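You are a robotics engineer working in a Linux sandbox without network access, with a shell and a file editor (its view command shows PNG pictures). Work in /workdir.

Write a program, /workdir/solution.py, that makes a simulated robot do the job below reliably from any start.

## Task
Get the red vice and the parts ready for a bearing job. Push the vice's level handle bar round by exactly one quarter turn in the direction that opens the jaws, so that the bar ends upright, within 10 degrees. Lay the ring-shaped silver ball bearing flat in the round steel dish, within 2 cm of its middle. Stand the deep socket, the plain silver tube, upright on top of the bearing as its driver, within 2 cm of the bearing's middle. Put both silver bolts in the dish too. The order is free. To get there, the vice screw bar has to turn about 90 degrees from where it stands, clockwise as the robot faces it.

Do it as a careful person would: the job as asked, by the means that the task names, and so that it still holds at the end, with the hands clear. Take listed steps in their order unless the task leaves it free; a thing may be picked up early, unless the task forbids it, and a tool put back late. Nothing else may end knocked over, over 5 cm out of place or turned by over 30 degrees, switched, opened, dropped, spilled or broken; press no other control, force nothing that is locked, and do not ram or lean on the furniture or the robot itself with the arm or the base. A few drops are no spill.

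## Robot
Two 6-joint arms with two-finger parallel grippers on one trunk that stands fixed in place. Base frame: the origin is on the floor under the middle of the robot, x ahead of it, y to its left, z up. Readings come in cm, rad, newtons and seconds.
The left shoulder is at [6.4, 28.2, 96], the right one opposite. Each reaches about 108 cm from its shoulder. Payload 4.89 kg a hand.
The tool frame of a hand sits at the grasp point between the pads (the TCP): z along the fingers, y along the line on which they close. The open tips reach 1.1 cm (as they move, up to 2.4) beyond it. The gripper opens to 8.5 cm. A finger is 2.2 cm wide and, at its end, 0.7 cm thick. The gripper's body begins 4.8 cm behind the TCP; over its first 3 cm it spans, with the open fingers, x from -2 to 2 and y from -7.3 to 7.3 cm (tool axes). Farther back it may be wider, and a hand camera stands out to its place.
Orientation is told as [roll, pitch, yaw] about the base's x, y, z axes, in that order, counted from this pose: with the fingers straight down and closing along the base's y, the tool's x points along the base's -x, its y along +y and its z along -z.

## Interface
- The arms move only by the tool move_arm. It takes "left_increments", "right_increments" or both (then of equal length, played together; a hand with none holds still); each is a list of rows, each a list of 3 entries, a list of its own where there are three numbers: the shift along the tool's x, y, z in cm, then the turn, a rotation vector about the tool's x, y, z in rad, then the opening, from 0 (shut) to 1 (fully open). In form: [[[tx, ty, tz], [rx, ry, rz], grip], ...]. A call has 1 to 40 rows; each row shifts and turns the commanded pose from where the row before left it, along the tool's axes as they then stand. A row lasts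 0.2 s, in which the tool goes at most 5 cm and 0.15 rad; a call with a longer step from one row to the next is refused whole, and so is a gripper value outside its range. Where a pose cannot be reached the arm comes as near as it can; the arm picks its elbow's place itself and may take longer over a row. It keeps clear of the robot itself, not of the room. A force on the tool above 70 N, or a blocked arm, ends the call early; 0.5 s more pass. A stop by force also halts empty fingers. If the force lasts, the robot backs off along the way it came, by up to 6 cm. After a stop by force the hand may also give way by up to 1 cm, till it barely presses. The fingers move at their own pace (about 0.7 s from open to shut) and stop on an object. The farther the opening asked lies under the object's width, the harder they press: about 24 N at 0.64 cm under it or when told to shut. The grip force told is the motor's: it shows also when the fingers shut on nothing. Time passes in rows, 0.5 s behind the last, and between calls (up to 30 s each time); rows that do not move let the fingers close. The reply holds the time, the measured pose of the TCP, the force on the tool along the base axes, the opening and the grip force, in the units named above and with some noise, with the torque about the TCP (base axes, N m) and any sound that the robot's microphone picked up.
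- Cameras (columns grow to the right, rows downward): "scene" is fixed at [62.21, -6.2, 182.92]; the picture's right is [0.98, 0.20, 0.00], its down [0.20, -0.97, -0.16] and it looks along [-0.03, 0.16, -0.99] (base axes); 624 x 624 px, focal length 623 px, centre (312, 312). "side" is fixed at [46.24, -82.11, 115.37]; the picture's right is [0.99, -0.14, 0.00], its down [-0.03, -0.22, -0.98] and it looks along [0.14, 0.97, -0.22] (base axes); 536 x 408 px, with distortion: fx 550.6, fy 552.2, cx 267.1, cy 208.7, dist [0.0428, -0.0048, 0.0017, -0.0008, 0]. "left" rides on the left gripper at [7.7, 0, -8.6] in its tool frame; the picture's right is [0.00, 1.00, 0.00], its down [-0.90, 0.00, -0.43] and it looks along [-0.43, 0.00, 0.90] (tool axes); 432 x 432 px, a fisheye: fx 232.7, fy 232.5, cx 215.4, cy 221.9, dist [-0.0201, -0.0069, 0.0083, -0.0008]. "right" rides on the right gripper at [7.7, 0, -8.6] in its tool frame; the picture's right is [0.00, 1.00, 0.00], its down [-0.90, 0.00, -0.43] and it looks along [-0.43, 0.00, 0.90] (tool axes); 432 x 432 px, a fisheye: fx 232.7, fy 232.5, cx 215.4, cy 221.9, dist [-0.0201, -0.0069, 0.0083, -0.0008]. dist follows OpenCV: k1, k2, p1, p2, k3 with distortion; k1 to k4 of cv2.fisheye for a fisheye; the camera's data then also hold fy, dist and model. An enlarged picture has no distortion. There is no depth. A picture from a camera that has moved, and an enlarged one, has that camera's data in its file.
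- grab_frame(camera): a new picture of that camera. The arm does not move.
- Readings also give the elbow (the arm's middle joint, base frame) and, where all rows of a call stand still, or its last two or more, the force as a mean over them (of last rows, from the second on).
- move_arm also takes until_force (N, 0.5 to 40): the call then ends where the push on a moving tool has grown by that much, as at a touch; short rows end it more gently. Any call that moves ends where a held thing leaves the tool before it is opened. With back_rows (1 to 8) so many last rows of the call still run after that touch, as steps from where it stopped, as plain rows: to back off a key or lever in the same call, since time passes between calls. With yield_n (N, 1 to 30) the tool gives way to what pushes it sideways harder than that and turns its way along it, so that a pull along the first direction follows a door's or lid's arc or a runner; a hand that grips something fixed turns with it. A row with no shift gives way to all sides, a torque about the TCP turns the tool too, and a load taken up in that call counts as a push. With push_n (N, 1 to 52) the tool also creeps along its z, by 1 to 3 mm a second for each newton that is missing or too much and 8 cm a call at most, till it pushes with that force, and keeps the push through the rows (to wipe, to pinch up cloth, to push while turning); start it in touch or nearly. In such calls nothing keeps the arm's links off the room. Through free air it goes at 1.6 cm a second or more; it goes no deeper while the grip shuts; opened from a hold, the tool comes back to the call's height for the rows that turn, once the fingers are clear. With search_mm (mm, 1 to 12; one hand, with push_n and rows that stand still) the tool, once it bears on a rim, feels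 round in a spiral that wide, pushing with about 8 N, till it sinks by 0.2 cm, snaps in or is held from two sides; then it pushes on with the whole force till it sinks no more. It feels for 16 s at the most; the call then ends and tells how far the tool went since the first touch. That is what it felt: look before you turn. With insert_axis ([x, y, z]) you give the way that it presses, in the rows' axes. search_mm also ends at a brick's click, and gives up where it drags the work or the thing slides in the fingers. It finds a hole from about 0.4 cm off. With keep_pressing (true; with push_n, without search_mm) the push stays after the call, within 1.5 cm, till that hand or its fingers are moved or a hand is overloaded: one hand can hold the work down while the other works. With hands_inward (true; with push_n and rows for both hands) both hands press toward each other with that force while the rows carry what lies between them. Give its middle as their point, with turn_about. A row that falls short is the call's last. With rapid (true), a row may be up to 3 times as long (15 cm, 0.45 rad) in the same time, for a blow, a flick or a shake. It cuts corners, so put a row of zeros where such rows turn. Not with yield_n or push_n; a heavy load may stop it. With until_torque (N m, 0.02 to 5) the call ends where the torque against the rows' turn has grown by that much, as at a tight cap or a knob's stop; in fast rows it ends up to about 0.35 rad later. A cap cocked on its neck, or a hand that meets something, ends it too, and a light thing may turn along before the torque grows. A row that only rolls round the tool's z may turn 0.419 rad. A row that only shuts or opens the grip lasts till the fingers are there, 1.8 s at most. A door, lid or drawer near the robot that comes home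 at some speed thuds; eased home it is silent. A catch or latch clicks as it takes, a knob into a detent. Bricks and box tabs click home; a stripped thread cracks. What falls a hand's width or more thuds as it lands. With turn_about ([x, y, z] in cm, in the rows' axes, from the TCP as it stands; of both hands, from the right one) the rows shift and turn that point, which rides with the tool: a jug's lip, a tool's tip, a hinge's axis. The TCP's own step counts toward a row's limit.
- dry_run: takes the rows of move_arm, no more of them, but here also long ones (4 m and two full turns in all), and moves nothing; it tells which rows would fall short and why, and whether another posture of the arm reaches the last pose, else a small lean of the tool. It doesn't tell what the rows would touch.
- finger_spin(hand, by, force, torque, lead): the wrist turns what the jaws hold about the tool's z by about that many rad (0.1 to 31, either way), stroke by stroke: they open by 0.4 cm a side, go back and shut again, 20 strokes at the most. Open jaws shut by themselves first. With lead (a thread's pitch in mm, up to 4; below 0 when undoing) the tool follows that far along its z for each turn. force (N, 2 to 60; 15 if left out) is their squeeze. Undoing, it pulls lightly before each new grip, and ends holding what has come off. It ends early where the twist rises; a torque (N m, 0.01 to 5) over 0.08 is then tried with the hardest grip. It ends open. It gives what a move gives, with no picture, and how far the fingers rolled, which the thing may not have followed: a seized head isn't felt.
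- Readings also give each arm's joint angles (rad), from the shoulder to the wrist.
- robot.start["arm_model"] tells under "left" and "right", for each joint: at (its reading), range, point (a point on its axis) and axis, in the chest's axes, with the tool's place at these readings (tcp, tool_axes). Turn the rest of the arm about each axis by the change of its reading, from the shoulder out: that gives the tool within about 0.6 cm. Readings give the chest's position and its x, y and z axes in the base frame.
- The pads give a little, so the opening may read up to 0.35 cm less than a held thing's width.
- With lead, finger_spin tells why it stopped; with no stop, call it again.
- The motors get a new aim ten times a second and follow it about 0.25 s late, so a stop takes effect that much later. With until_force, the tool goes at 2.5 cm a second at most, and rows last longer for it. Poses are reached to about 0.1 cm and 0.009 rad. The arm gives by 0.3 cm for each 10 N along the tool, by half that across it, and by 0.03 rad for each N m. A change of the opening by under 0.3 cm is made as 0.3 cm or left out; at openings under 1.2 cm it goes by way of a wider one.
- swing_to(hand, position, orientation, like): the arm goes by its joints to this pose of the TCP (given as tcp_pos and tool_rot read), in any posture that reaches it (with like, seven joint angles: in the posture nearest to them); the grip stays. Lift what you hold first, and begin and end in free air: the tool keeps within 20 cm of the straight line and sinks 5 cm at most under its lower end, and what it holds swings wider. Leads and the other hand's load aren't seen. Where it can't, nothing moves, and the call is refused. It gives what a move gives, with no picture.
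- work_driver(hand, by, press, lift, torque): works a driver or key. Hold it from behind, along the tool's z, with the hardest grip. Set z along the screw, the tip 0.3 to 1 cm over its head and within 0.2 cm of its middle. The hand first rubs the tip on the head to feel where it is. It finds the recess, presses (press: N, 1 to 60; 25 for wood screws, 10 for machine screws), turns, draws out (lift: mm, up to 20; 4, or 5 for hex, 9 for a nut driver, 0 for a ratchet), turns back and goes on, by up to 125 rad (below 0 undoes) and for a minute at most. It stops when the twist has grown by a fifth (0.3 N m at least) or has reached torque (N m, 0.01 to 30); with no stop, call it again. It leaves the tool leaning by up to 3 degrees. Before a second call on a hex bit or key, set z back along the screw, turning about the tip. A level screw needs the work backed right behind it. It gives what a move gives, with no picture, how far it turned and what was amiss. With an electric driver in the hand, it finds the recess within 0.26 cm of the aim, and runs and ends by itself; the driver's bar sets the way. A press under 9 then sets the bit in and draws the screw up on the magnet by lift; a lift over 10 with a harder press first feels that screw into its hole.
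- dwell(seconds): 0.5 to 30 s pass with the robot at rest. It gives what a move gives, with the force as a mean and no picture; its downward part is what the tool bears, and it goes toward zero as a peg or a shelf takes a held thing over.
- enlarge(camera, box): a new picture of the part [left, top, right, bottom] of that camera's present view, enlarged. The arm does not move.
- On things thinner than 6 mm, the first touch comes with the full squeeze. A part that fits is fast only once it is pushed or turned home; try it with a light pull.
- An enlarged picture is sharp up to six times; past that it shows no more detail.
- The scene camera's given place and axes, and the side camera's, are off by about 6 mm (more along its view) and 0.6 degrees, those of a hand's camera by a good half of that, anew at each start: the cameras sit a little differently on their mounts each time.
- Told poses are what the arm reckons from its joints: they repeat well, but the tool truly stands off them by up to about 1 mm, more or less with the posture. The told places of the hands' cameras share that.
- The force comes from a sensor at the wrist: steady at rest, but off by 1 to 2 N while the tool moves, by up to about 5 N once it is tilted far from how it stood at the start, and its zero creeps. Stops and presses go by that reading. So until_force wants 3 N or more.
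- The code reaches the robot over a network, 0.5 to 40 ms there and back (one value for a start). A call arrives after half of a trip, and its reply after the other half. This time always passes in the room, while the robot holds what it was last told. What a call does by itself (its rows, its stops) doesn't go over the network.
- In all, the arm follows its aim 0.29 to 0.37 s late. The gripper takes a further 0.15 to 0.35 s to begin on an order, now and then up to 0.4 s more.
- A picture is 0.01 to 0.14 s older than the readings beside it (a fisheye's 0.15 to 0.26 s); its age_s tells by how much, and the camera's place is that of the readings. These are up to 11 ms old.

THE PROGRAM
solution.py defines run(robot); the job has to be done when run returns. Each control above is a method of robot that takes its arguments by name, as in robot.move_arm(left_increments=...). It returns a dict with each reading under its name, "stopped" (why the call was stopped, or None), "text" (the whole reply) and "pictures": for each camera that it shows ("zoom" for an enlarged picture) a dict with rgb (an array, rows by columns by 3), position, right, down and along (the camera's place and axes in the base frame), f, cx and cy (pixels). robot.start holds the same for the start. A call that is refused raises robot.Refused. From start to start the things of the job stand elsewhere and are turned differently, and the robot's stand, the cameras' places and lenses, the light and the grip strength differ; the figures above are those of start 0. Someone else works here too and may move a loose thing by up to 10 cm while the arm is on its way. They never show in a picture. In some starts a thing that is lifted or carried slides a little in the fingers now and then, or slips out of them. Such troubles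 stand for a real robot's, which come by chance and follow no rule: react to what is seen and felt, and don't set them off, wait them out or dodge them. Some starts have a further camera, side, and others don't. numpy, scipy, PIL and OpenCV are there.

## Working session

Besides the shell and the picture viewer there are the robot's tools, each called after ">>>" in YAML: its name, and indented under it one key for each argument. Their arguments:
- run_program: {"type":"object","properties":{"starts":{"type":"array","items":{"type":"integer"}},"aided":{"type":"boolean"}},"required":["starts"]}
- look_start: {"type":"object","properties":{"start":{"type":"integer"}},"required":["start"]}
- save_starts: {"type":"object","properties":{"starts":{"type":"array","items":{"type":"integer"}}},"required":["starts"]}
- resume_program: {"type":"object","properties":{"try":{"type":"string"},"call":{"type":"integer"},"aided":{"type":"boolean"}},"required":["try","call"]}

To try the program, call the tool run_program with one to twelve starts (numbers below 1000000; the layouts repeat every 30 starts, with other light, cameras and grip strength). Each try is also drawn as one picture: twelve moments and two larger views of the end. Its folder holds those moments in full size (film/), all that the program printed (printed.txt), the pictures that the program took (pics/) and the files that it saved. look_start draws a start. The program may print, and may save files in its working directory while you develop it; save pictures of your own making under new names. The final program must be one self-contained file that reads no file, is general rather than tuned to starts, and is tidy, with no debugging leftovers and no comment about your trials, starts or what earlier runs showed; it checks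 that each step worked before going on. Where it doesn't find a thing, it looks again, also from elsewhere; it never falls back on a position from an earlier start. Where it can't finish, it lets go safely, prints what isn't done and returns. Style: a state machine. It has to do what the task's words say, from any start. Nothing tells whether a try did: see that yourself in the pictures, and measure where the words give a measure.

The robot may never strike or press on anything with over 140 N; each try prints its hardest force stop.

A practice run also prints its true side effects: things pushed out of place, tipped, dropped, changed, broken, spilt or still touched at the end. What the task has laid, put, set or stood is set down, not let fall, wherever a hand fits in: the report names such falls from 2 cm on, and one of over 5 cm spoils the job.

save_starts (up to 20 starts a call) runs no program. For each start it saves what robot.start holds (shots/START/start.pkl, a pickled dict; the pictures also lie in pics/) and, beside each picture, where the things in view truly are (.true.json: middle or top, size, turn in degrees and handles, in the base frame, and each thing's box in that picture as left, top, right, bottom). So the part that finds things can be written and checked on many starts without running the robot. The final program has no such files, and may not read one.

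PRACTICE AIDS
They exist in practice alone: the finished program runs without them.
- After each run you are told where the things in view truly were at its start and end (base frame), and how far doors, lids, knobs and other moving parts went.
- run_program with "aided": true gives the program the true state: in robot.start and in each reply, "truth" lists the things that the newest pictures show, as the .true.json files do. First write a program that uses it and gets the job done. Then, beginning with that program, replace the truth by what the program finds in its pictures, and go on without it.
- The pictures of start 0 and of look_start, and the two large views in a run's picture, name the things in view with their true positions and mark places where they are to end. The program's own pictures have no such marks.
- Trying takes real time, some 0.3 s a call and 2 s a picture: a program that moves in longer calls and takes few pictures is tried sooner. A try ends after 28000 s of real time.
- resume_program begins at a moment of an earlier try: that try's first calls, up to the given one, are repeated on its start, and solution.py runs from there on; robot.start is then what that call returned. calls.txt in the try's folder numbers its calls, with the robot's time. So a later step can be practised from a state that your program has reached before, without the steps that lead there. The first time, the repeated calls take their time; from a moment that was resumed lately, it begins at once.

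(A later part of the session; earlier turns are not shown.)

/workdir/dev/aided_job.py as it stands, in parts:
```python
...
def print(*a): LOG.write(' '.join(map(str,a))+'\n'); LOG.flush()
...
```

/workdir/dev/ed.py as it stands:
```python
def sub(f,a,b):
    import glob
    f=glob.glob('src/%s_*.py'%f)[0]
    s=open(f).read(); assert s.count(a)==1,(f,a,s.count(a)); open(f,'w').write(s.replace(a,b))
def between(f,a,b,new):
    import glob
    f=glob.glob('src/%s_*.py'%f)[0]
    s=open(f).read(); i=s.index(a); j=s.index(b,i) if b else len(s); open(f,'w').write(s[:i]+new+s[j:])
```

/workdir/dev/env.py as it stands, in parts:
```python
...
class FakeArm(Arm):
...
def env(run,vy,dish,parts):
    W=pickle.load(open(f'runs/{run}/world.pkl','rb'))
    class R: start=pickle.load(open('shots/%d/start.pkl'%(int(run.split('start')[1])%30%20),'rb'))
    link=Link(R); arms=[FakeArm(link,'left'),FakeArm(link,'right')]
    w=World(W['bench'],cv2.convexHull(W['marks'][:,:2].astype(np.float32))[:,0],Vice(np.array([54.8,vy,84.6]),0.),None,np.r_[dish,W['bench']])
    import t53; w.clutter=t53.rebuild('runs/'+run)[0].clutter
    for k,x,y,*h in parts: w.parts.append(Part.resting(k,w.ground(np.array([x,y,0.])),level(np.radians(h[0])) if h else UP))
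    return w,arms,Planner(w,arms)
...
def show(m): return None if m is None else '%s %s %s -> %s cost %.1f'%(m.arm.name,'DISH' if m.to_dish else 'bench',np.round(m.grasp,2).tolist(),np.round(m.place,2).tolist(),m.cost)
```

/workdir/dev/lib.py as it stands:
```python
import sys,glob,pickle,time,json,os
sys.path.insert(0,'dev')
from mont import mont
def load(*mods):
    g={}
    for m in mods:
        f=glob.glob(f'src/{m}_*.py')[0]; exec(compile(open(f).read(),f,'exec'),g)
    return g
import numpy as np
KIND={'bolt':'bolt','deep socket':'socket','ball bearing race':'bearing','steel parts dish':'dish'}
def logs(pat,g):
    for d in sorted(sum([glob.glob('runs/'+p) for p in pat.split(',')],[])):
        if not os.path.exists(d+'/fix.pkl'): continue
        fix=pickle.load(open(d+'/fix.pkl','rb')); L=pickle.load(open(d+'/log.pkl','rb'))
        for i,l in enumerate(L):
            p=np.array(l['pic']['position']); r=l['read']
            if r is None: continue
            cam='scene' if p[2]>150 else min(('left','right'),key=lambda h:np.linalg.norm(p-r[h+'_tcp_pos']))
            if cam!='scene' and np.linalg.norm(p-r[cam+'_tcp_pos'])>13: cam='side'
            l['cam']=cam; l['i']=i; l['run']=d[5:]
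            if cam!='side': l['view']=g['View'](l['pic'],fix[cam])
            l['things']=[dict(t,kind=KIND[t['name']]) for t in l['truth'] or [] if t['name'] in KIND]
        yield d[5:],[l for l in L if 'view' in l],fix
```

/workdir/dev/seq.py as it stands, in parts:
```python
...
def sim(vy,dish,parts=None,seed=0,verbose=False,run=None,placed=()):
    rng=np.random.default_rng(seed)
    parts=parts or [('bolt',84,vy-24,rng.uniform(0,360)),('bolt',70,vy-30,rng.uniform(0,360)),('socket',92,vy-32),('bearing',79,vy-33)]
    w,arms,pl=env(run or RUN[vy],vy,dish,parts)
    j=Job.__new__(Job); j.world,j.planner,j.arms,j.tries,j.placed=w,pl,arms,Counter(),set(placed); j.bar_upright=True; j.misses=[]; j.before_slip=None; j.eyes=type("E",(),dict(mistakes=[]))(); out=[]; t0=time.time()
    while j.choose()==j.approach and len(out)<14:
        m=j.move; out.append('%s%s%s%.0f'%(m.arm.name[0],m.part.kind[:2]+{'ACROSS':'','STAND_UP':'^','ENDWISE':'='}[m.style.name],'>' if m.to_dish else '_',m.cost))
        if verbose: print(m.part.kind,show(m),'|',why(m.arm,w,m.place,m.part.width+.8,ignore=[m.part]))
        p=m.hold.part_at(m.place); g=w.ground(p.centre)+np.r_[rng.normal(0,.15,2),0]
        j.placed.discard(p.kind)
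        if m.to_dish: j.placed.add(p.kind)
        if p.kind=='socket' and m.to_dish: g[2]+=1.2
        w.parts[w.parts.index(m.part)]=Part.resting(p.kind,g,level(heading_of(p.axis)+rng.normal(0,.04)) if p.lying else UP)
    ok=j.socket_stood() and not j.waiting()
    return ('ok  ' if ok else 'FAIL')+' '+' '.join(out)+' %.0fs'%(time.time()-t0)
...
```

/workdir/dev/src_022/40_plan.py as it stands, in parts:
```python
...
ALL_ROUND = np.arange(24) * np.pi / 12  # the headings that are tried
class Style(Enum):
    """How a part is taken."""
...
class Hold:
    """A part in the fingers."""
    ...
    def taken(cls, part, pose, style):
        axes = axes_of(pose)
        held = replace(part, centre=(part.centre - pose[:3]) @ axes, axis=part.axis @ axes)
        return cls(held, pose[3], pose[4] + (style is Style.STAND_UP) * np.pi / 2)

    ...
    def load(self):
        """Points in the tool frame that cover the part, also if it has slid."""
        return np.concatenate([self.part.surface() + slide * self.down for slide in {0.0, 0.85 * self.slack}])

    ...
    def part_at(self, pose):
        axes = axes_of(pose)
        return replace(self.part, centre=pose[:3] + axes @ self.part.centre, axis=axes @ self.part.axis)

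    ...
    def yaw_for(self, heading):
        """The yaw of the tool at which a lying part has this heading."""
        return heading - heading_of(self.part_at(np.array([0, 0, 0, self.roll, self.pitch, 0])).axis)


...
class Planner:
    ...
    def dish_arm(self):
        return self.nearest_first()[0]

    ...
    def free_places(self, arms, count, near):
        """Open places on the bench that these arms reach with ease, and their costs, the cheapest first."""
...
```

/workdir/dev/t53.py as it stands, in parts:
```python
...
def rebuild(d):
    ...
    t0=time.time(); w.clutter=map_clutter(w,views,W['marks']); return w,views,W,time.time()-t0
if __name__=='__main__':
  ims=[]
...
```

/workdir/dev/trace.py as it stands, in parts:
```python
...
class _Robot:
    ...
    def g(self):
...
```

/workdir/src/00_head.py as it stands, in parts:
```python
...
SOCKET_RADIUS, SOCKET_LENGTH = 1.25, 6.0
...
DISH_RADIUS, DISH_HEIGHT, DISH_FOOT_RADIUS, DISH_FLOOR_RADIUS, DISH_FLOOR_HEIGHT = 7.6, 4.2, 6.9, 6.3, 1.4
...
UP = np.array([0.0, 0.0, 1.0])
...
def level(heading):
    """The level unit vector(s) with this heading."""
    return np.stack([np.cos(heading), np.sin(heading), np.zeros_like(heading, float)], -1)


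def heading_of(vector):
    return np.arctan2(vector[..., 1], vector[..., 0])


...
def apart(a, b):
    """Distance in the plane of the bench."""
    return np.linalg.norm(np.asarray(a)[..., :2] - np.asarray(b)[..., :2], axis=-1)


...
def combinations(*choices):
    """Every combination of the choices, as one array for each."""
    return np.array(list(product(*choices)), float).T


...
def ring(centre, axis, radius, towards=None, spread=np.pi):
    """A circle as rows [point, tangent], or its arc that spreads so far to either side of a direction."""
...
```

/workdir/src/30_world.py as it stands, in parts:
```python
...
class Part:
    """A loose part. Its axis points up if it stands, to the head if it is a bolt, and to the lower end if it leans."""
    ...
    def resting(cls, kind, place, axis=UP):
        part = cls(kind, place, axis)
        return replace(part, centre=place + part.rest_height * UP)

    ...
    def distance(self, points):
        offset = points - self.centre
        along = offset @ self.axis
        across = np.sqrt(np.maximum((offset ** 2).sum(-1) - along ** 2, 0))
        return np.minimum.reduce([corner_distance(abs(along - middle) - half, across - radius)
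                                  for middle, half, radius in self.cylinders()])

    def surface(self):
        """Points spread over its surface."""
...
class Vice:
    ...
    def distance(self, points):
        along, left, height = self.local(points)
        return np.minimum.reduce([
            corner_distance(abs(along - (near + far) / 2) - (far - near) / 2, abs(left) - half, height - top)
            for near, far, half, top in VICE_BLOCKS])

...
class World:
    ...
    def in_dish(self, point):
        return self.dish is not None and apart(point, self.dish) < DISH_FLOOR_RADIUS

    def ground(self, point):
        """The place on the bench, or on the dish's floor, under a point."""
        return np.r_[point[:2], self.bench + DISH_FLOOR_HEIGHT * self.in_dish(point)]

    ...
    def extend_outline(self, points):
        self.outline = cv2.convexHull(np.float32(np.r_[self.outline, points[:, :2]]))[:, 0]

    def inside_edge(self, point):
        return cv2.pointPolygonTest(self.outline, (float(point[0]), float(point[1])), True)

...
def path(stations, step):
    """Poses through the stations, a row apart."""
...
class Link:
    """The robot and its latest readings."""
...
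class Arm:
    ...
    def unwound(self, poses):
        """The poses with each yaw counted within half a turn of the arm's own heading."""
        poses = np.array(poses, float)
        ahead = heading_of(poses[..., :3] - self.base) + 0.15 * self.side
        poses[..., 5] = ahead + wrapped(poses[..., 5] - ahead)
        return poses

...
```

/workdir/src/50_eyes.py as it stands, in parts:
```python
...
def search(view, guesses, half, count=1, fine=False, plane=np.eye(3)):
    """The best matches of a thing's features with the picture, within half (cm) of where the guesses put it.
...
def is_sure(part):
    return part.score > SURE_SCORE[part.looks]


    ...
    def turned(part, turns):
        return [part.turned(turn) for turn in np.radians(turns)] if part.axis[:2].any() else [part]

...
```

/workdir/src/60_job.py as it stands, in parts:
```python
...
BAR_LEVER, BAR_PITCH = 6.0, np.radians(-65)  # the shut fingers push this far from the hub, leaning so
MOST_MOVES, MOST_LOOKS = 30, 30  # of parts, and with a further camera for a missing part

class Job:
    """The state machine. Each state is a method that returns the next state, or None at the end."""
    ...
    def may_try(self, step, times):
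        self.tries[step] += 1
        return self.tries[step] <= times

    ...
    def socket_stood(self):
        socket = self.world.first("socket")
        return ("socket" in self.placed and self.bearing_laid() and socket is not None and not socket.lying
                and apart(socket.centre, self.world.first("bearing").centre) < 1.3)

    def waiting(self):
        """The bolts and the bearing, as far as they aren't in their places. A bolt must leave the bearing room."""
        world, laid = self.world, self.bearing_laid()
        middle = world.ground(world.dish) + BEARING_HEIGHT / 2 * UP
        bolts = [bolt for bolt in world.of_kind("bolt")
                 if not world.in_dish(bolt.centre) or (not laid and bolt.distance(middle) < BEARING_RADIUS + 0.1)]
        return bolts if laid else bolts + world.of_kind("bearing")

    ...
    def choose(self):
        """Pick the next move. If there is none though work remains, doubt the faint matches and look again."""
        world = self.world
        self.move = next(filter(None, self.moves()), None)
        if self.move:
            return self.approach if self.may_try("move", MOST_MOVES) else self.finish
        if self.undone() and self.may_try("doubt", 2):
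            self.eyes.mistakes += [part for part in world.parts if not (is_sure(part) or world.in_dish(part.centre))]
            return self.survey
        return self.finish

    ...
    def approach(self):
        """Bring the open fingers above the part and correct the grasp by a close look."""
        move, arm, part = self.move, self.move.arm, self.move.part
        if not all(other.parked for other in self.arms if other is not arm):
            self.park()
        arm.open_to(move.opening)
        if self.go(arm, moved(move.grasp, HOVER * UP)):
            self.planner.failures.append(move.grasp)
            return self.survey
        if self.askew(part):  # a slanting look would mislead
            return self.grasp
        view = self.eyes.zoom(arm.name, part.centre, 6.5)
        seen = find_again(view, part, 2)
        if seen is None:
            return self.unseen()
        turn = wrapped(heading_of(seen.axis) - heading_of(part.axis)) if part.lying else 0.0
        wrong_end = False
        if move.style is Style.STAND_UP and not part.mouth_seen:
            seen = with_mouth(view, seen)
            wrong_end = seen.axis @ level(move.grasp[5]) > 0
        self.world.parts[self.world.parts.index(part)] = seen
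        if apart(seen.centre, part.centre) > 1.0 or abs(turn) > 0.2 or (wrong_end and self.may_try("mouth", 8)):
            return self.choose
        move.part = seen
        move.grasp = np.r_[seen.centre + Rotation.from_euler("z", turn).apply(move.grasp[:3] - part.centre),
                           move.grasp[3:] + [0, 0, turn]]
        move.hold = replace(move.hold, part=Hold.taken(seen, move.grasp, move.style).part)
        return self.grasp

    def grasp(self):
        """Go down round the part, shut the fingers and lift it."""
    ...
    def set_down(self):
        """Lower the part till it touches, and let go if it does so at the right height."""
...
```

```bash
cd /workdir && cat > dev/mc_fallen.py <<'E'
import sys; sys.path.insert(0,'dev')
from env import *
import t53, re
def mk(run):
    w=t53.rebuild('runs/'+run)[0]; W=pickle.load(open(f'runs/{run}/world.pkl','rb')); w.dish=W['dish']
    w.extend_outline(ring(w.dish,UP,DISH_FLOOR_RADIUS))
    n=int(run.split('start')[1])
    import os
    f=[f'shots/{k}/start.pkl' for k in (n,n%30,n%30%20) if os.path.exists(f'shots/{k}/start.pkl')][0]
    class R: start=pickle.load(open(f,'rb'))
    link=Link(R); arms=[FakeArm(link,'left'),FakeArm(link,'right')]
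    l=[x for x in open(f'runs/{run}/log.txt') if x.startswith('survey>choose')]
    def parts(line): return [(k,eval(c),float(h)) for k,c,h in re.findall(r'(bolt|bearing|socket~?)(\[[^\]]*\]) h(\S+)',line)]
    first,last=parts(l[0]),parts(l[-1])
    s0=np.array([c for k,c,h in first if k.startswith('socket')][0])
    inside=[Part.resting(k,w.ground(np.array(c)),level(np.radians(h)) if k=='bolt' else UP) for k,c,h in last if k in('bolt','bearing')]
    return w,arms,s0,inside
def sim(w,arms,inside,place,heading,rng,verbose=False):
    w.parts=[replace(p) for p in inside]; true=level(heading)
    w.parts.append(Part.resting('socket',w.ground(place),true*rng.choice([-1,1]))); w.parts[-1].score=.6
    pl=Planner(w,arms)
    j=Job.__new__(Job); j.world,j.planner,j.arms,j.tries,j.placed=w,pl,arms,Counter(),{'bolt','bearing'}; j.bar_upright=True; j.misses=[]; j.before_slip=None; j.eyes=type("E",(),dict(mistakes=[]))(); out=[]; t0=time.time()
    while j.choose()==j.approach and len(out)<14:
        m=j.move
        if m.style is Style.STAND_UP and not m.part.mouth_seen:
            seen=replace(m.part,axis=true,mouth_seen=True); w.parts[w.parts.index(m.part)]=seen
            if true@level(m.grasp[5])>0: out.append('?'); continue
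            m.part=seen; m.hold=replace(m.hold,part=Hold.taken(seen,m.grasp,m.style).part)
        out.append('%s%s%s%.0f'%(m.arm.name[0],m.part.kind[:2]+{'ACROSS':'','STAND_UP':'^','ENDWISE':'='}[m.style.name],'>' if m.to_dish else '_',m.cost))
        if verbose: print(m.part.kind,show(m))
        p=m.hold.part_at(m.place); g=w.ground(p.centre)+np.r_[rng.normal(0,.15,2),0]
        j.placed.discard(p.kind)
        if m.to_dish: j.placed.add(p.kind)
        if p.kind=='socket' and m.to_dish: g[2]+=1.2
        if p.fallen:
            true=level(heading_of(p.axis*np.sign(m.part.axis@true))+rng.normal(0,.04)); g[:2]+=rng.normal(0,.4,2)
            new=Part.resting('socket',g,true*rng.choice([-1,1])); new.score=.6
        else: new=Part.resting(p.kind,g,level(heading_of(p.axis)+rng.normal(0,.04)) if p.lying else UP)
        w.parts[w.parts.index(m.part)]=new
    ok=j.socket_stood() and not j.waiting()
    return ('ok  ' if ok else 'FAIL')+' '+' '.join(out)+' %.0fs'%(time.time()-t0)
if __name__=='__main__':
    for run in sys.argv[1].split(','):
        w,arms,s0,inside=mk(run); print(run,'dish',w.dish[:2].round(1),'socket',s0[:2],'vice',w.vice.centre[:2].round(1),flush=True)
        for seed in eval(sys.argv[2]):
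            rng=np.random.default_rng(seed+1000*int(run.split('start')[1])); w.parts=[]
            while 1:
                place=s0+(w.dish-s0)*rng.uniform(0,1)+np.r_[rng.normal(0,3,2),0]; h=rng.uniform(0,6.28)
                s=Part.resting('socket',w.ground(place),level(h))
                if not w.in_dish(place) and w.distance(s.surface()).min()>0.05 and w.inside_edge(place)>1: break
            print('  ',seed,place[:2].round(1),round(np.degrees(h)),'gap %.1f'%w.distance(s.surface()).min(),sim(w,arms,inside,place,h,rng,len(sys.argv)>3),flush=True)
E
(timeout 560 python dev/mc_fallen.py 030_start150,030_start151,030_start152,030_start153,030_start154,030_start155 "range(6)" > /tmp/mc1.txt 2>&1 &
timeout 560 python dev/mc_fallen.py 030_start156,030_start157,030_start158,030_start159,030_start160,030_start161 "range(6)" > /tmp/mc2.txt 2>&1; wait); cat /tmp/mc1.txt /tmp/mc2.txt
```

```text
030_start150 dish [83.4 12.7] socket [ 67.89 -16.83] vice [54.9 11.8]
   0 [71.7 -0.8] 48 gap 2.0 FAIL ? 5s
   1 [78.7  1.5] 57 gap 1.7 FAIL ? 4s
   2 [81.5 -1.6] 315 gap 4.6 ok   lso_0 lso^_0 lso>0 2s
   3 [73.8  0.2] 53 gap 1.0 FAIL ? 5s
   4 [ 69. -19.] 230 gap 20.2 ok   rso^_0 lso>0 2s
   5 [75.5  0.7] 199 gap 2.6 ok   rso^_1 lso>0 2s
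030_start151 dish [94.6 15.9] socket [ 73.22 -15.54] vice [54.8  7. ]
   0 [80.6  0.3] 225 gap 3.4 ok   rso^_2 lso>0 2s
   1 [85.1 -2.3] 314 gap 8.0 ok   rso_1 ? lso^_0 lso>0 3s
   2 [83.1  0.5] 158 gap 5.8 ok   rso_1 rso^_0 lso>0 2s
   3 [ 80.7 -13.1] 191 gap 12.3 ok   rso^_0 lso>0 1s
   4 [ 82.4 -16.2] 149 gap 14.0 ok   rso^_0 lso>0 1s
   5 [83.1 -2.7] 290 gap 6.8 ok   rso^_1 lso>0 1s
030_start152 dish [90.8 24.4] socket [63.05 -8.1 ] vice [55. 12.]
   0 [71.1  1.1] 87 gap 0.2 FAIL ? 4s
   1 [71.1 -1.7] 287 gap 2.8 ok   rso^_1 lso>0 2s
   2 [67. -5.] 355 gap 7.8 ok   ? lso_1 ? lso^_7 lso>0 5s
   3 [64.4  0.5] 26 gap 1.4 ok   ? lso_6 rso^_0 lso>0 4s
   4 [79.1  6.6] 253 gap 2.7 ok   lso^_3 lso>0 1s
   5 [79.  10.5] 57 gap 1.5 ok   lso^_2 lso>0 1s
030_start153 dish [89.4 20.9] socket [ 82.52 -26.47] vice [54.8  7. ]
   0 [ 87.6 -10.2] 99 gap 10.7 ok   ? lso^_1 lso>0 2s
   1 [91.1 -4.4] 258 gap 7.1 ok   rso^_1 lso>0 1s
   2 [81.8  6.8] 101 gap 5.4 FAIL ? 3s
   3 [94.1 10.2] 310 gap 1.3 ok   lso_2 rso^_1 lso>0 1s
   4 [87.7  5.4] 65 gap 5.2 FAIL ? 3s
   5 [86.8  5.4] 190 gap 6.7 ok   rso_1 rso^_0 lso>0 2s
030_start154 dish [86.1  5. ] socket [ 84.35 -15.3 ] vice [54.8  6.9]
   0 [ 83.  -12.2] 325 gap 8.2 ok   ? rso=_1 rso^_0 lso>0 4s
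   1 [85.6 -5.7] 191 gap 2.1 ok   rso=_1 rso^_0 lso>0 3s
   2 [84.2 -6.8] 288 gap 1.6 ok   rso^_1 lso>0 2s
   3 [ 84.2 -14.6] 247 gap 9.3 ok   rso^_0 lso>0 1s
   4 [ 84.  -16.4] 57 gap 11.0 ok   ? rso=_1 ? lso_0 ? rso^_1 lso>0 4s
   5 [84.5 -7.8] 52 gap 2.5 FAIL ? 2s
030_start155 dish [74.1 -4.5] socket [ 71.76 -16.52] vice [54.8 12. ]
   0 [ 64.  -13.8] 54 gap 3.3 ok   ? rso^_2 rso>0 2s
   1 [ 71.1 -12.9] 178 gap 0.2 ok   rso=_2 ? rso^_2 rso>0 2s
   2 [ 71.2 -15.1] 149 gap 2.2 ok   ? rso=_1 rso^_0 rso>0 2s
   3 [ 75.7 -14.7] 181 gap 1.9 ok   rso=_1 ? rso^_2 rso>0 2s
   4 [ 71.5 -14.4] 140 gap 1.1 ok   ? rso=_1 rso^_0 rso>0 2s
   5 [ 73.2 -15.4] 78 gap 0.5 ok   ? rso_1 rso^_0 rso>0 2s
030_start156 dish [86.4 31.5] socket [ 70.63 -26.7 ] vice [54.7 12. ]
   0 [85.5 13.9] 178 gap 8.0 ok   lso_0 lso^_1 lso>0 2s
   1 [83.6  9.4] 206 gap 5.9 ok   lso^_2 lso>0 1s
   2 [83.9 13.5] 45 gap 6.4 ok   ? lso_0 rso^_2 lso>0 3s
   3 [82.3 13.7] 269 gap 6.5 ok   rso^_1 lso>0 2s
   4 [ 73.2 -20.5] 62 gap 21.6 ok   ? lso^_1 lso>0 2s
   5 [76.5 -3.6] 183 gap 6.9 ok   rso^_0 lso>0 2s
030_start157 dish [83.7  5.1] socket [ 71.76 -15.77] vice [55. 12.]
   0 [ 72.5 -12. ] 118 gap 10.8 ok   rso^_0 lso>0 2s
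   1 [74.6 -9.2] 234 gap 6.5 ok   ? rso^_0 lso>0 3s
   2 [77.4 -6.4] 123 gap 3.7 ok   ? lso_1 rso^_0 lso>0 3s
   3 [76.5 -9.7] 161 gap 8.0 ok   rso^_0 lso>0 2s
   4 [ 76.8 -10.7] 135 gap 8.1 ok   rso^_0 lso>0 2s
   5 [75.9 -4.7] 33 gap 2.1 ok   ? lso_1 rso^_0 lso>0 4s
030_start158 dish [86.1 13.5] socket [71.29  0.48] vice [55. 12.]
   0 [72.5  0.8] 77 gap 0.3 FAIL ? 5s
   1 [80.  3.] 8 gap 2.4 ok   rso_1 ? lso^_2 lso>0 3s
   2 [74.2  0.9] 321 gap 0.6 ok   rso^_1 lso>0 1s
   3 [71.6  0.5] 331 gap 1.3 ok   rso^_1 lso>0 1s
   4 [81.8  3.9] 29 gap 0.3 ok   ? rso=_11 rso^_0 lso>0 4s
   5 [78.5  2.7] 344 gap 1.5 ok   rso_1 ? lso^_2 lso>0 3s
030_start159 dish [84.8  6.5] socket [ 84.16 -11.89] vice [55.  7.]
   0 [84.4 -7.2] 65 gap 3.3 FAIL ? 4s
   1 [ 90.5 -12.9] 287 gap 8.6 ok   rso^_1 lso>0 2s
   2 [ 82.  -14.9] 41 gap 11.4 FAIL ? 3s
   3 [82.8 -7. ] 275 gap 3.3 ok   rso^_1 lso>0 2s
   4 [ 83.5 -11.1] 311 gap 7.6 ok   ? rso^_1 lso>0 3s
   5 [78.8 -2.7] 312 gap 1.8 ok   rso^_7 lso>0 1s
030_start160 dish [86.9 15.4] socket [76.83 -3.22] vice [54.8 11.8]
   0 [86.1  1.2] 82 gap 3.8 ok   ? lso^_1 lso>0 2s
   1 [76.9 -5.5] 258 gap 7.0 ok   rso^_0 lso>0 1s
   2 [74.8 -1.1] 243 gap 2.3 ok   lso^_0 lso>0 2s
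   3 [76.4 -7.7] 134 gap 9.0 ok   ? lso^_1 lso>0 2s
   4 [76.2  2.1] 280 gap 0.3 ok   rso^_0 lso>0 2s
   5 [81.6  1.4] 320 gap 4.8 ok   rso_1 ? lso^_1 lso>0 3s
030_start161 dish [85.2 15.7] socket [ 89.79 -22.63] vice [55.  11.9]
   0 [ 93.3 -18.5] 257 gap 4.8 ok   rso^_1 lso>0 1s
   1 [89.9 -4.5] 270 gap 8.8 ok   rso^_1 lso>0 1s
   2 [ 86.7 -27. ] 314 gap 11.1 ok   ? rso_1 lso^_0 lso>0 3s
   3 [ 86.3 -22.6] 172 gap 10.6 ok   rso^_1 lso>0 1s
   4 [ 91.9 -13. ] 46 gap 5.1 FAIL ? 2s
   5 [ 90.3 -13.4] 64 gap 7.3 FAIL ? 2s
```

```bash
cd /workdir && cat > /tmp/e.py <<'E'
import sys; sys.path.insert(0,'dev')
from ed import *
between('40','    def bench_places(self, arm, hold, near):','    def set_down(self, arm, hold, to_dish','''    def stand_up_costs(self, places, headings):
        """The cost of taking a socket that lies at each place, its open end at each heading, to stand it up."""
        yaws, opening = headings + np.pi, 2 * SOCKET_RADIUS + 1.7
        poses = np.c_[places - 2 * level(yaws) + 2.8 * UP, np.zeros(len(yaws)), np.full(len(yaws), -0.7), yaws]
        return np.min([self.costs(arm, arm.unwound(poses), opening) for arm in self.arms], 0).clip(max=12)

    def bench_places(self, arm, hold, near):
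        """Where the part can be taken on: a bolt along the arm that works in the dish, a fallen socket with room
        before its open end, or before both ends if that one isn't known."""
        places, costs = self.free_places({arm, self.dish_arm()}, 25, near)
        if not len(places):
            return np.zeros((0, 6)), 0
        index, turn = combinations(range(len(places)), ALL_ROUND[::2])
        places, costs = places[index.astype(int)], costs[index.astype(int)]
        if not hold.part_at(np.array([0, 0, 0, hold.roll, hold.pitch, 0])).lying:
            return hold.poses(places, turn), costs
        headings = heading_of(places - self.dish_arm().base) + turn
        if hold.part.kind == "bolt":
            costs = costs + 2 * np.sin(turn) ** 2
        else:
            ends = [headings] if hold.part.mouth_seen else [headings, headings + np.pi]
            costs = costs + np.mean([self.stand_up_costs(places, end) for end in ends], 0)
        return hold.poses(places, hold.yaw_for(headings)), costs

''')
E
python /tmp/e.py
(timeout 560 python dev/mc_fallen.py 030_start150,030_start151,030_start152,030_start153,030_start154,030_start155 "range(6)" > /tmp/mc1.txt 2>&1 &
timeout 560 python dev/mc_fallen.py 030_start156,030_start157,030_start158,030_start159,030_start160,030_start161 "range(6)" > /tmp/mc2.txt 2>&1; wait); cat /tmp/mc1.txt /tmp/mc2.txt
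```

```text
030_start150 dish [83.4 12.7] socket [ 67.89 -16.83] vice [54.9 11.8]
   0 [71.7 -0.8] 48 gap 2.0 ok   ? rso_1 ? lso^_0 lso>0 4s
   1 [78.7  1.5] 57 gap 1.7 ok   ? lso_1 rso^_0 lso>0 4s
   2 [81.5 -1.6] 315 gap 4.6 ok   lso_0 ? rso^_1 lso>0 4s
   3 [73.8  0.2] 53 gap 1.0 ok   ? rso_1 ? lso^_0 lso>0 5s
   4 [ 69. -19.] 230 gap 20.2 ok   rso^_0 lso>0 2s
   5 [75.5  0.7] 199 gap 2.6 ok   rso^_1 lso>0 2s
030_start151 dish [94.6 15.9] socket [ 73.22 -15.54] vice [54.8  7. ]
   0 [80.6  0.3] 225 gap 3.4 ok   rso^_2 lso>0 1s
   1 [85.1 -2.3] 314 gap 8.0 ok   lso_1 ? rso^_1 lso>0 3s
   2 [83.1  0.5] 158 gap 5.8 ok   lso_1 rso^_0 lso>0 2s
   3 [ 80.7 -13.1] 191 gap 12.3 ok   rso^_0 lso>0 1s
   4 [ 82.4 -16.2] 149 gap 14.0 ok   rso^_0 lso>0 1s
   5 [83.1 -2.7] 290 gap 6.8 ok   rso^_1 lso>0 1s
030_start152 dish [90.8 24.4] socket [63.05 -8.1 ] vice [55. 12.]
   0 [71.1  1.1] 87 gap 0.2 ok   ? lso_1 rso^_0 lso>0 3s
   1 [71.1 -1.7] 287 gap 2.8 ok   rso^_1 lso>0 1s
   2 [67. -5.] 355 gap 7.8 ok   ? lso_0 rso^_0 lso>0 2s
   3 [64.4  0.5] 26 gap 1.4 ok   ? rso=_2 rso^_1 lso>0 3s
   4 [79.1  6.6] 253 gap 2.7 ok   lso^_3 lso>0 1s
   5 [79.  10.5] 57 gap 1.5 ok   lso^_2 lso>0 1s
030_start153 dish [89.4 20.9] socket [ 82.52 -26.47] vice [54.8  7. ]
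   0 [ 87.6 -10.2] 99 gap 10.7 ok   ? lso^_1 lso>0 2s
   1 [91.1 -4.4] 258 gap 7.1 ok   rso^_1 lso>0 1s
   2 [81.8  6.8] 101 gap 5.4 ok   ? lso_1 rso^_0 lso>0 4s
   3 [94.1 10.2] 310 gap 1.3 ok   lso_2 rso^_0 lso>0 3s
   4 [87.7  5.4] 65 gap 5.2 ok   ? lso_1 rso^_1 lso>0 4s
   5 [86.8  5.4] 190 gap 6.7 ok   lso_1 rso^_0 lso>0 3s
030_start154 dish [86.1  5. ] socket [ 84.35 -15.3 ] vice [54.8  6.9]
   0 [ 83.  -12.2] 325 gap 8.2 ok   ? lso_1 rso^_1 lso>0 2s
   1 [85.6 -5.7] 191 gap 2.1 ok   rso=_1 rso^_0 lso>0 4s
   2 [84.2 -6.8] 288 gap 1.6 ok   rso^_1 lso>0 1s
   3 [ 84.2 -14.6] 247 gap 9.3 ok   rso^_0 lso>0 1s
   4 [ 84.  -16.4] 57 gap 11.0 ok   ? rso_1 rso^_1 lso>0 2s
   5 [84.5 -7.8] 52 gap 2.5 ok   ? rso_1 rso^_1 lso>0 2s
030_start155 dish [74.1 -4.5] socket [ 71.76 -16.52] vice [54.8 12. ]
   0 [ 64.  -13.8] 54 gap 3.3 ok   ? rso^_2 rso>0 1s
   1 [ 71.1 -12.9] 178 gap 0.2 ok   rso=_3 rso^_1 rso>0 3s
   2 [ 71.2 -15.1] 149 gap 2.2 ok   ? rso=_1 rso^_0 rso>0 2s
   3 [ 75.7 -14.7] 181 gap 1.9 ok   rso=_2 rso^_1 rso>0 3s
   4 [ 71.5 -14.4] 140 gap 1.1 ok   ? rso=_1 rso^_0 rso>0 3s
   5 [ 73.2 -15.4] 78 gap 0.5 ok   ? rso_1 rso^_0 rso>0 4s
030_start156 dish [86.4 31.5] socket [ 70.63 -26.7 ] vice [54.7 12. ]
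   0 [85.5 13.9] 178 gap 8.0 ok   lso_1 lso^_0 lso>0 3s
   1 [83.6  9.4] 206 gap 5.9 ok   lso^_2 lso>0 1s
   2 [83.9 13.5] 45 gap 6.4 ok   ? lso_0 rso^_1 lso>0 2s
   3 [82.3 13.7] 269 gap 6.5 ok   rso^_1 lso>0 1s
   4 [ 73.2 -20.5] 62 gap 21.6 ok   ? lso^_1 lso>0 2s
   5 [76.5 -3.6] 183 gap 6.9 ok   rso^_0 lso>0 1s
030_start157 dish [83.7  5.1] socket [ 71.76 -15.77] vice [55. 12.]
   0 [ 72.5 -12. ] 118 gap 10.8 ok   rso^_0 lso>0 2s
   1 [74.6 -9.2] 234 gap 6.5 ok   ? rso^_0 lso>0 2s
   2 [77.4 -6.4] 123 gap 3.7 ok   ? lso_1 rso^_0 lso>0 3s
   3 [76.5 -9.7] 161 gap 8.0 ok   rso^_0 lso>0 2s
   4 [ 76.8 -10.7] 135 gap 8.1 ok   rso^_0 lso>0 2s
   5 [75.9 -4.7] 33 gap 2.1 ok   ? lso_1 rso^_1 lso>0 4s
030_start158 dish [86.1 13.5] socket [71.29  0.48] vice [55. 12.]
   0 [72.5  0.8] 77 gap 0.3 ok   ? lso_1 rso^_0 lso>0 4s
   1 [80.  3.] 8 gap 2.4 ok   lso_2 ? rso^_1 lso>0 4s
   2 [74.2  0.9] 321 gap 0.6 ok   rso^_1 lso>0 1s
   3 [71.6  0.5] 331 gap 1.3 ok   rso^_1 lso>0 1s
   4 [81.8  3.9] 29 gap 0.3 ok   ? rso_2 ? lso^_0 lso>0 5s
   5 [78.5  2.7] 344 gap 1.5 ok   lso_1 ? rso^_1 lso>0 3s
030_start159 dish [84.8  6.5] socket [ 84.16 -11.89] vice [55.  7.]
   0 [84.4 -7.2] 65 gap 3.3 ok   ? rso_1 rso^_1 lso>0 5s
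   1 [ 90.5 -12.9] 287 gap 8.6 ok   rso^_1 lso>0 2s
   2 [ 82.  -14.9] 41 gap 11.4 ok   ? rso_1 ? lso^_0 lso>0 5s
   3 [82.8 -7. ] 275 gap 3.3 ok   rso^_1 lso>0 2s
   4 [ 83.5 -11.1] 311 gap 7.6 ok   ? rso^_1 lso>0 3s
   5 [78.8 -2.7] 312 gap 1.8 ok   rso^_7 lso>0 2s
030_start160 dish [86.9 15.4] socket [76.83 -3.22] vice [54.8 11.8]
   0 [86.1  1.2] 82 gap 3.8 ok   ? lso^_1 lso>0 2s
   1 [76.9 -5.5] 258 gap 7.0 ok   rso^_0 lso>0 2s
   2 [74.8 -1.1] 243 gap 2.3 ok   lso^_0 lso>0 2s
   3 [76.4 -7.7] 134 gap 9.0 ok   ? lso^_1 lso>0 2s
   4 [76.2  2.1] 280 gap 0.3 ok   rso^_0 lso>0 1s
   5 [81.6  1.4] 320 gap 4.8 ok   lso_1 ? rso^_1 lso>0 2s
030_start161 dish [85.2 15.7] socket [ 89.79 -22.63] vice [55.  11.9]
   0 [ 93.3 -18.5] 257 gap 4.8 ok   rso^_1 lso>0 1s
   1 [89.9 -4.5] 270 gap 8.8 ok   rso^_1 lso>0 1s
   2 [ 86.7 -27. ] 314 gap 11.1 ok   ? rso_1 ? rso^_1 lso>0 3s
   3 [ 86.3 -22.6] 172 gap 10.6 ok   rso^_1 lso>0 1s
   4 [ 91.9 -13. ] 46 gap 5.1 ok   ? rso_1 lso^_0 lso>0 2s
   5 [ 90.3 -13.4] 64 gap 7.3 ok   ? rso_1 ? lso^_0 lso>0 2s
```

```bash
cd /workdir && cat > /tmp/e.py <<'E'
import sys; sys.path.insert(0,'dev')
from ed import *
sub('60','''            self.eyes.mistakes += [part for part in world.parts if not (is_sure(part) or world.in_dish(part.centre))]
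''','''            self.eyes.mistakes += [part for part in world.parts
                                   if not (is_sure(part) or part.mouth_seen or world.in_dish(part.centre))]
''')
sub('60','''MOST_MOVES, MOST_LOOKS = 30, 30  # of parts, and with a further camera for a missing part''',
'''MOST_MOVES, MOST_MISSES, MOST_LOOKS = 30, 12, 30  # of parts, of grasps, and with a further camera for a missing part''')
sub('60','''            return self.approach if self.may_try("move", MOST_MOVES) else self.finish''',
'''            return self.approach if self.may_try("move", MOST_MOVES) and len(self.misses) < MOST_MISSES else self.finish''')
E
python /tmp/e.py
python - <<'E'
import glob,pickle,os
best={}
for d in sorted(glob.glob('runs/*/world.pkl')):
    r=d.split('/')[1]; n=int(r.split('start')[1])%30
    if not os.path.exists(f'runs/{r}/log.txt'): continue
    t=open(f'runs/{r}/log.txt').read()
    if 'map_bench>' in t and 'survey>choose' in t: best[n]=r
print(sorted(best.items()))
print([n for n in range(30) if n not in best])
E
ls shots | tr '\n' ' '
```

```text
[(0, '030_start150'), (1, '030_start151'), (2, '030_start152'), (3, '030_start153'), (4, '030_start154'), (5, '030_start155'), (6, '030_start156'), (7, '030_start157'), (8, '030_start158'), (9, '030_start159'), (10, '030_start160'), (11, '030_start161'), (15, '029_start135'), (22, '029_start112'), (23, '029_start113'), (24, '027_start24'), (28, '027_start28')]
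[12, 13, 14, 16, 17, 18, 19, 20, 21, 25, 26, 27, 29]
0 1 10 11 112 113 12 13 14 142 143 15 16 17 18 19 2 22 23 3 4 5 52 53 6 7 8 82 83 9 
```

```bash
cd /workdir && cat > dev/mc_any.py <<'E'
import sys; sys.path.insert(0,'dev')
from env import *
import t53, re, os
def mk(run):
    w=t53.rebuild('runs/'+run)[0]; W=pickle.load(open(f'runs/{run}/world.pkl','rb'))
    n=int(run.split('start')[1])
    f=[f'shots/{k}/start.pkl' for k in (n,n%30,n%30%20) if os.path.exists(f'shots/{k}/start.pkl')][0]
    class R: start=pickle.load(open(f,'rb'))
    link=Link(R); arms=[FakeArm(link,'left'),FakeArm(link,'right')]
    l=[x for x in open(f'runs/{run}/log.txt') if x.startswith('survey>choose')]
    w.dish=np.r_[eval(re.search(r'dish(\[[^\]]*\])',l[0]).group(1)),w.bench]; w.extend_outline(ring(w.dish,UP,DISH_FLOOR_RADIUS))
    first=[Part.resting(k,w.ground(np.array(eval(c))),level(np.radians(float(h))) if k=='bolt' else UP) for k,c,h in re.findall(r'(bolt|bearing|socket)(\[[^\]]*\]) h(\S+)',l[0])]
    return w,arms,first
def drop(w,kind,a,b,rng):
    for _ in range(500):
        place=a+(b-a)*min(1,rng.uniform(0,1.15))+np.r_[rng.normal(0,2,2),0]; h=rng.uniform(0,6.28)
        s=Part.resting(kind,w.ground(place),UP if kind=='bearing' or (kind=='socket' and rng.random()<.3) else level(h))
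        pts=s.surface()
        if w.distance(pts).min()>-0.1 and w.inside_edge(place)>1 and (w.in_dish(place) or apart(place,w.dish)>DISH_RADIUS): break
    s.score=.65; return s
def sim(w,arms,first,rng,verbose=False):
    w.parts=[replace(p) for p in first]; pl=Planner(w,arms); true=None
    j=Job.__new__(Job); j.world,j.planner,j.arms,j.tries,j.placed=w,pl,arms,Counter(),set(); j.bar_upright=True; j.misses=[]; j.before_slip=None; j.eyes=type("E",(),dict(mistakes=[]))(); out=[]; t0=time.time()
    slip=rng.integers(4); shove=rng.integers(8); count=0
    while j.choose()==j.approach and len(out)<24:
        m=j.move; j.before_slip=None
        if count==shove and not w.in_dish(m.part.centre):
            shove=-1; w.parts.remove(m.part)
            for _ in range(200):
                p=replace(m.part.turned(rng.uniform(-.5,.5)),centre=m.part.centre+level(rng.uniform(0,6.28))*rng.uniform(6,10))
                if w.distance(p.surface()).min()>.8 and w.inside_edge(p.centre)>2 and apart(p.centre,w.dish)>9: break
            else: p=m.part
            w.parts.append(p); out.append('SHOVE[%.0f %.0f]'%tuple(p.centre[:2])); continue
        if m.style is Style.STAND_UP and not m.part.mouth_seen:
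            seen=replace(m.part,axis=true,mouth_seen=True); w.parts[w.parts.index(m.part)]=seen
            if true@level(m.grasp[5])>0: out.append('?'); continue
            m.part=seen; m.hold=replace(m.hold,part=Hold.taken(seen,m.grasp,m.style).part)
        out.append('%s%s%s%.0f'%(m.arm.name[0],m.part.kind[:2]+{'ACROSS':'','STAND_UP':'^','ENDWISE':'='}[m.style.name],'>' if m.to_dish else '_',m.cost))
        if verbose: print(m.part.kind,m.part.centre.round(1),show(m))
        p=m.hold.part_at(m.place); g=w.ground(p.centre)+np.r_[rng.normal(0,.15,2),0]
        j.placed.discard(p.kind); w.parts.remove(m.part); count+=m.to_dish
        if m.to_dish and count-1==slip:
            slip=-1; j.before_slip=list(w.parts); s=drop(w,p.kind,m.part.centre,p.centre,rng)
            if s.fallen: true=s.axis*rng.choice([-1,1])
            w.parts.append(s); out.append('SLIP%s[%.1f %.1f h%d r%.1f]'%('~'*s.fallen,*s.centre[:2],np.degrees(heading_of(s.axis)),apart(s.centre,w.dish))); continue
        if m.to_dish: j.placed.add(p.kind)
        if p.kind=='socket' and m.to_dish: g[2]+=1.2
        if p.fallen:
            true=level(heading_of(p.axis*np.sign(m.part.axis@true))+rng.normal(0,.04)); g[:2]+=rng.normal(0,.4,2)
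            new=Part.resting('socket',g,true*rng.choice([-1,1])); new.score=.6
        else: new=Part.resting(p.kind,g,level(heading_of(p.axis)+rng.normal(0,.04)) if p.lying else UP)
        w.parts.append(new)
    ok=j.socket_stood() and not j.waiting()
    return ('ok  ' if ok else 'FAIL')+' '+' '.join(out)+' %.0fs'%(time.time()-t0)
if __name__=='__main__':
    for run in sys.argv[1].split(','):
        w,arms,first=mk(run); print(run,'dish',w.dish[:2].round(1),'vice',w.vice.centre[:2].round(1),flush=True)
        for seed in eval(sys.argv[2]):
            rng=np.random.default_rng(seed+1000*int(run.split('start')[1]))
            print('  ',seed,sim(w,arms,first,rng,len(sys.argv)>3),flush=True)
E
(timeout 570 python dev/mc_any.py 030_start150,030_start151,030_start152,030_start153,030_start154,030_start155,029_start135,029_start112 "range(5)" > /tmp/mc1.txt 2>&1 &
timeout 570 python dev/mc_any.py 030_start156,030_start157,030_start158,030_start159,030_start160,030_start161,029_start113,027_start24,027_start28 "range(5)" > /tmp/mc2.txt 2>&1; wait); cat /tmp/mc1.txt /tmp/mc2.txt
```

```text
030_start150 dish [83.4 12.7] vice [54.9 11.8]
   0 ok   lbo>1 lbo>2 SLIP[86.3 12.6 h-10 r3.0] lbo>1 lbe>1 SHOVE[73 -24] lso>1 14s
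   1 ok   lbo>1 lbo>2 SLIP[89.6 4.8 h170 r10.0] lbo>9 lbe>1 lso>0 9s
   2 ok   lbo>1 lbo>2 SLIP[89.6 1.2 h174 r13.1] lbo>2 lbe>1 lso>0 9s
   3 ok   lbo>1 lbo>2 lbe>0 SLIP[78.2 2.7 h0 r11.3] lbe>2 lso>0 8s
   4 ok   SHOVE[76 -10] lbo>2 lbo>1 lbe>1 SLIP[72.3 1.9 h0 r15.4] lbe>1 lso>0 20s
030_start151 dish [94.6 15.9] vice [54.8  7. ]
   0 ok   lbo>4 SLIP[96.4 3.4 h-91 r12.6] lbo>3 SHOVE[89 -0] lbo>3 lbe>2 lso>0 15s
   1 ok   lbo>4 SLIP[89.2 -9.0 h-115 r25.5] lbo>3 rbo_7 lbo>2 lbe>4 lso>1 22s
   2 ok   lbo>4 lbo>4 SLIP[75.0 -7.7 h7 r30.7] SHOVE[79 -1] lbo>2 lbe>3 lso>0 14s
   3 ok   lbo>4 lbo>4 SHOVE[92 -2] lbe>1 SLIP[95.8 3.8 h0 r12.1] lbe>6 lso>0 7s
   4 ok   lbo>4 lbo>4 lbe>2 SLIP[95.4 2.8 h0 r13.1] lbe>3 lso>0 8s
030_start152 dish [90.8 24.4] vice [55. 12.]
   0 ok   lbo>5 rbo_1 lbo>1 SLIP[77.3 -8.4 h179 r35.4] lbo>1 SHOVE[89 11] lbe>1 lso>0 25s
   1 ok   lbo>5 rbo_1 lbo>1 SLIP[73.6 -4.0 h-32 r33.3] lbo>1 SHOVE[81 11] lbe>1 lso>0 26s
   2 ok   SHOVE[77 -21] rbo_1 lbo>2 lbo>1 lbe>0 lso>0 SLIP~[66.3 -4.0 h-110 r37.5] ? lso_1 rso^_0 lso>0 26s
   3 ok   lbo>5 SHOVE[86 -21] rbo_1 lbo>1 lbe>1 lso>0 SLIP~[83.7 16.0 h-131 r11.0] lso_1 ? lso^_1 lso>0 40s
   4 ok   lbo>5 rbo_1 lbo>1 SLIP[73.5 0.7 h75 r29.4] lbo>1 SHOVE[85 -3] lbe>1 lso>0 27s
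030_start153 dish [89.4 20.9] vice [54.8  7. ]
   0 ok   lbo>2 lbo>1 lbe>2 SLIP[88.0 9.6 h0 r11.4] SHOVE[80 6] lbe>1 lso>3 12s
   1 ok   lbo>2 SLIP[83.6 -3.9 h-170 r25.5] lbo>1 lbo>2 SHOVE[76 -23] rbe_0 lbe>1 lso>3 24s
   2 ok   lbo>2 lbo>1 SLIP[83.2 4.1 h110 r17.9] lbo>1 lbe>2 SHOVE[73 -30] lso>1 14s
   3 ok   lbo>2 lbo>1 SLIP[73.8 -4.6 h-33 r29.9] lbo>2 lbe>3 lso>3 15s
   4 ok   lbo>2 lbo>1 lbe>2 SLIP[81.6 -4.0 h0 r26.1] lbe>1 lso>3 12s
030_start154 dish [86.1  5. ] vice [54.8  6.9]
   0 ok   rbo>2 SLIP[89.8 1.7 h118 r4.9] lbo>6 rbo>2 SHOVE[92 -26] rbe>1 rso>0 12s
   1 ok   rbo>2 SLIP[85.0 2.6 h143 r2.6] lbo>2 rbo>2 SHOVE[79 -24] rbe>1 rso>0 13s
   2 ok   rbo>2 rbo>2 SHOVE[77 -27] rbe>1 rso>0 SLIP~[82.8 -16.8 h49 r22.0] ? rso_1 rso^_1 lso>0 13s
   3 ok   SHOVE[63 -13] rbo>2 SLIP[84.4 2.1 h141 r3.3] lbo>2 lbo>1 rbe>1 rso>0 15s
   4 ok   rbo>2 SLIP[70.9 -4.3 h153 r17.8] SHOVE[89 -19] lbo>3 rbo>2 rbe>2 rso>0 20s
030_start155 dish [74.1 -4.5] vice [54.8 12. ]
   0 ok   rbo>1 rbo>2 rbe>1 SLIP[82.4 -11.2 h0 r10.7] rbe>1 rso>0 16s
   1 ok   rbo>1 SLIP[83.1 -8.2 h-53 r9.8] rbo>1 SHOVE[91 -6] rbo>2 rbe>1 rso>0 33s
   2 ok   rbo>1 SLIP[76.6 -2.0 h-149 r3.5] rbo>2 SHOVE[71 -27] rbo>1 rbe>1 rso>0 31s
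   3 ok   rbo>1 SHOVE[84 -14] rbo>1 rbe>1 rso>0 SLIP~[75.5 -7.5 h15 r3.3] rso=_7 rso^_1 rso>0 28s
   4 ok   rbo>1 SHOVE[70 -22] rbo>1 rbe>1 rso>0 SLIP~[73.0 -19.9 h-44 r15.4] ? rso^_2 rso>0 22s
029_start135 dish [100.   18.6] vice [54.9  6.9]
030_start156 dish [86.4 31.5] vice [54.7 12. ]
   0 ok   rbo_1 lbo>3 lbo>2 SLIP[77.5 -1.2 h47 r33.9] lbo>2 lbe>1 lso>1 32s
   1 ok   rbo_1 lbo>3 SLIP[82.5 8.6 h-68 r23.2] lbo>1 lbo>1 lbe>2 SHOVE[64 -24] lso>0 36s
   2 ok   rbo_1 lbo>3 lbo>2 SLIP[88.5 33.4 h-100 r2.9] lbo>3 lbe>2 lso>1 32s
   3 ok   rbo_1 lbo>3 lbo>2 lbe>1 lso>1 SLIP~[75.0 -4.0 h-24 r37.2] ? lso^_2 lso>0 21s
   4 ok   SHOVE[91 -18] lbo>3 rbo_1 lbo>2 lbe>2 lso>1 SLIP~[70.4 -21.4 h-131 r55.3] rso^_0 lso>0 38s
030_start157 dish [83.7  5. ] vice [55. 12.]
   0 ok   SHOVE[78 -12] lbo>1 lbo>1 SLIP[80.6 -10.6 h147 r16.0] lbo>1 rbe>1 lso>0 30s
   1 ok   rbo>1 SLIP[79.7 -15.7 h155 r21.1] lbo>1 lbo>1 rbe>1 lso>0 16s
   2 ok   rbo>1 lbo>1 lbe>0 SLIP[80.7 -4.5 h0 r9.9] SHOVE[74 -10] lbe>1 lso>0 16s
   3 ok   rbo>1 SHOVE[67 -2] rbo>1 lbe>1 lso>0 SLIP~[78.3 -9.7 h97 r15.7] rso^_0 lso>0 26s
   4 ok   rbo>1 lbo>1 SLIP[77.2 -1.7 h157 r9.3] SHOVE[86 -5] rbo>7 lbe>1 lso>0 28s
030_start158 dish [86.1 13.5] vice [55. 12.]
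   0 ok   lbo>1 lbo>2 SHOVE[82 -20] rbe>2 SLIP[81.3 -16.3 h0 r30.2] lbe>1 lso>0 15s
   1 ok   lbo>1 lbo>2 SHOVE[78 -24] rbe>2 lso>0 SLIP[78.1 6.4 h0 r10.7] lso>1 15s
   2 ok   SHOVE[64 0] lbo>2 SLIP[80.4 -3.3 h-172 r17.7] rbo>3 lbo>1 lbe>0 lso>0 27s
   3 ok   lbo>1 SHOVE[68 -25] lbo>1 lbe>1 lso>0 SLIP[77.5 5.0 h0 r12.2] lso>1 18s
   4 ok   lbo>1 lbo>2 lbe>1 lso>0 SLIP~[74.0 0.1 h128 r18.1] rso^_0 lso>0 12s
030_start159 dish [84.8  6.5] vice [55.  7.]
   0 ok   rbo>1 SLIP[82.8 -6.4 h-165 r13.0] rbo>1 rbo>5 SHOVE[94 -22] rbe>2 rso>1 13s
   1 ok   rbo>1 rbo>1 rbe>3 SLIP[87.7 -11.0 h0 r17.7] rbe>4 lso>1 9s
   2 ok   rbo>1 rbo>1 rbe>2 lso>1 SLIP~[81.7 -8.0 h124 r14.9] SHOVE[86 -16] ? rso^_1 lso>0 11s
   3 ok   rbo>1 rbo>1 SLIP[93.5 -12.3 h-147 r20.7] rbo>1 rbe>2 lso>1 10s
   4 ok   rbo>1 rbo>1 rbe>2 SLIP[84.0 -20.7 h0 r27.2] rbe>2 lso>1 10s
030_start160 dish [86.9 15.4] vice [54.8 11.8]
   0 ok   lbo>1 SHOVE[94 -15] rbo>4 SLIP[86.7 4.3 h-172 r11.1] lbo>6 lbe>1 lso>0 36s
   1 ok   SHOVE[78 -8] rbo>2 lbo>1 SLIP[78.7 -6.5 h-4 r23.4] rbo>7 lbe>2 lso>0 33s
   2 ok   SHOVE[65 -18] rbo>2 SLIP[90.2 -16.7 h-11 r32.2] lbo>1 lbo>5 lbe>1 lso>0 50s
```

```bash
cd /workdir && cat src/*.py > /tmp/final.py && awk 'length>120{print FILENAME": "FNR": "length}' src/*.py; python -m pyflakes /tmp/final.py 2>&1 | head; python - <<'E'
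import ast,re,collections
s=open('/tmp/final.py').read(); t=ast.parse(s)
names=set()
for n in ast.walk(t):
    if isinstance(n,(ast.FunctionDef,ast.ClassDef)): names.add(n.name)
    if isinstance(n,ast.Name) and isinstance(n.ctx,ast.Store): names.add(n.id)
    if isinstance(n,ast.Attribute) and isinstance(n.ctx,ast.Store): names.add(n.attr)
    if isinstance(n,ast.arg): names.add(n.arg)
    if isinstance(n,ast.alias): names.add(n.asname or n.name)
print([n for n in names if len(re.findall(r'\b%s\b'%re.escape(n),s))<2])
for f in ast.walk(t):
    if isinstance(f,ast.FunctionDef):
        st={n.id for n in ast.walk(f) if isinstance(n,ast.Name) and isinstance(n.ctx,ast.Store)}|{a.arg for a in f.args.args}
        ld={n.id for n in ast.walk(f) if isinstance(n,ast.Name) and isinstance(n.ctx,ast.Load)}
        u=[x for x in st-ld if not x.startswith('_') and x!='self']
        if u: print(f.name,u)
E
nohup python dev/mc_any.py 029_start135,029_start112,030_start161,029_start113,027_start24,027_start28 "range(6)" > /tmp/mc1.txt 2>&1 &
```

```text
python3.13: No module named pyflakes
['_eye']
```

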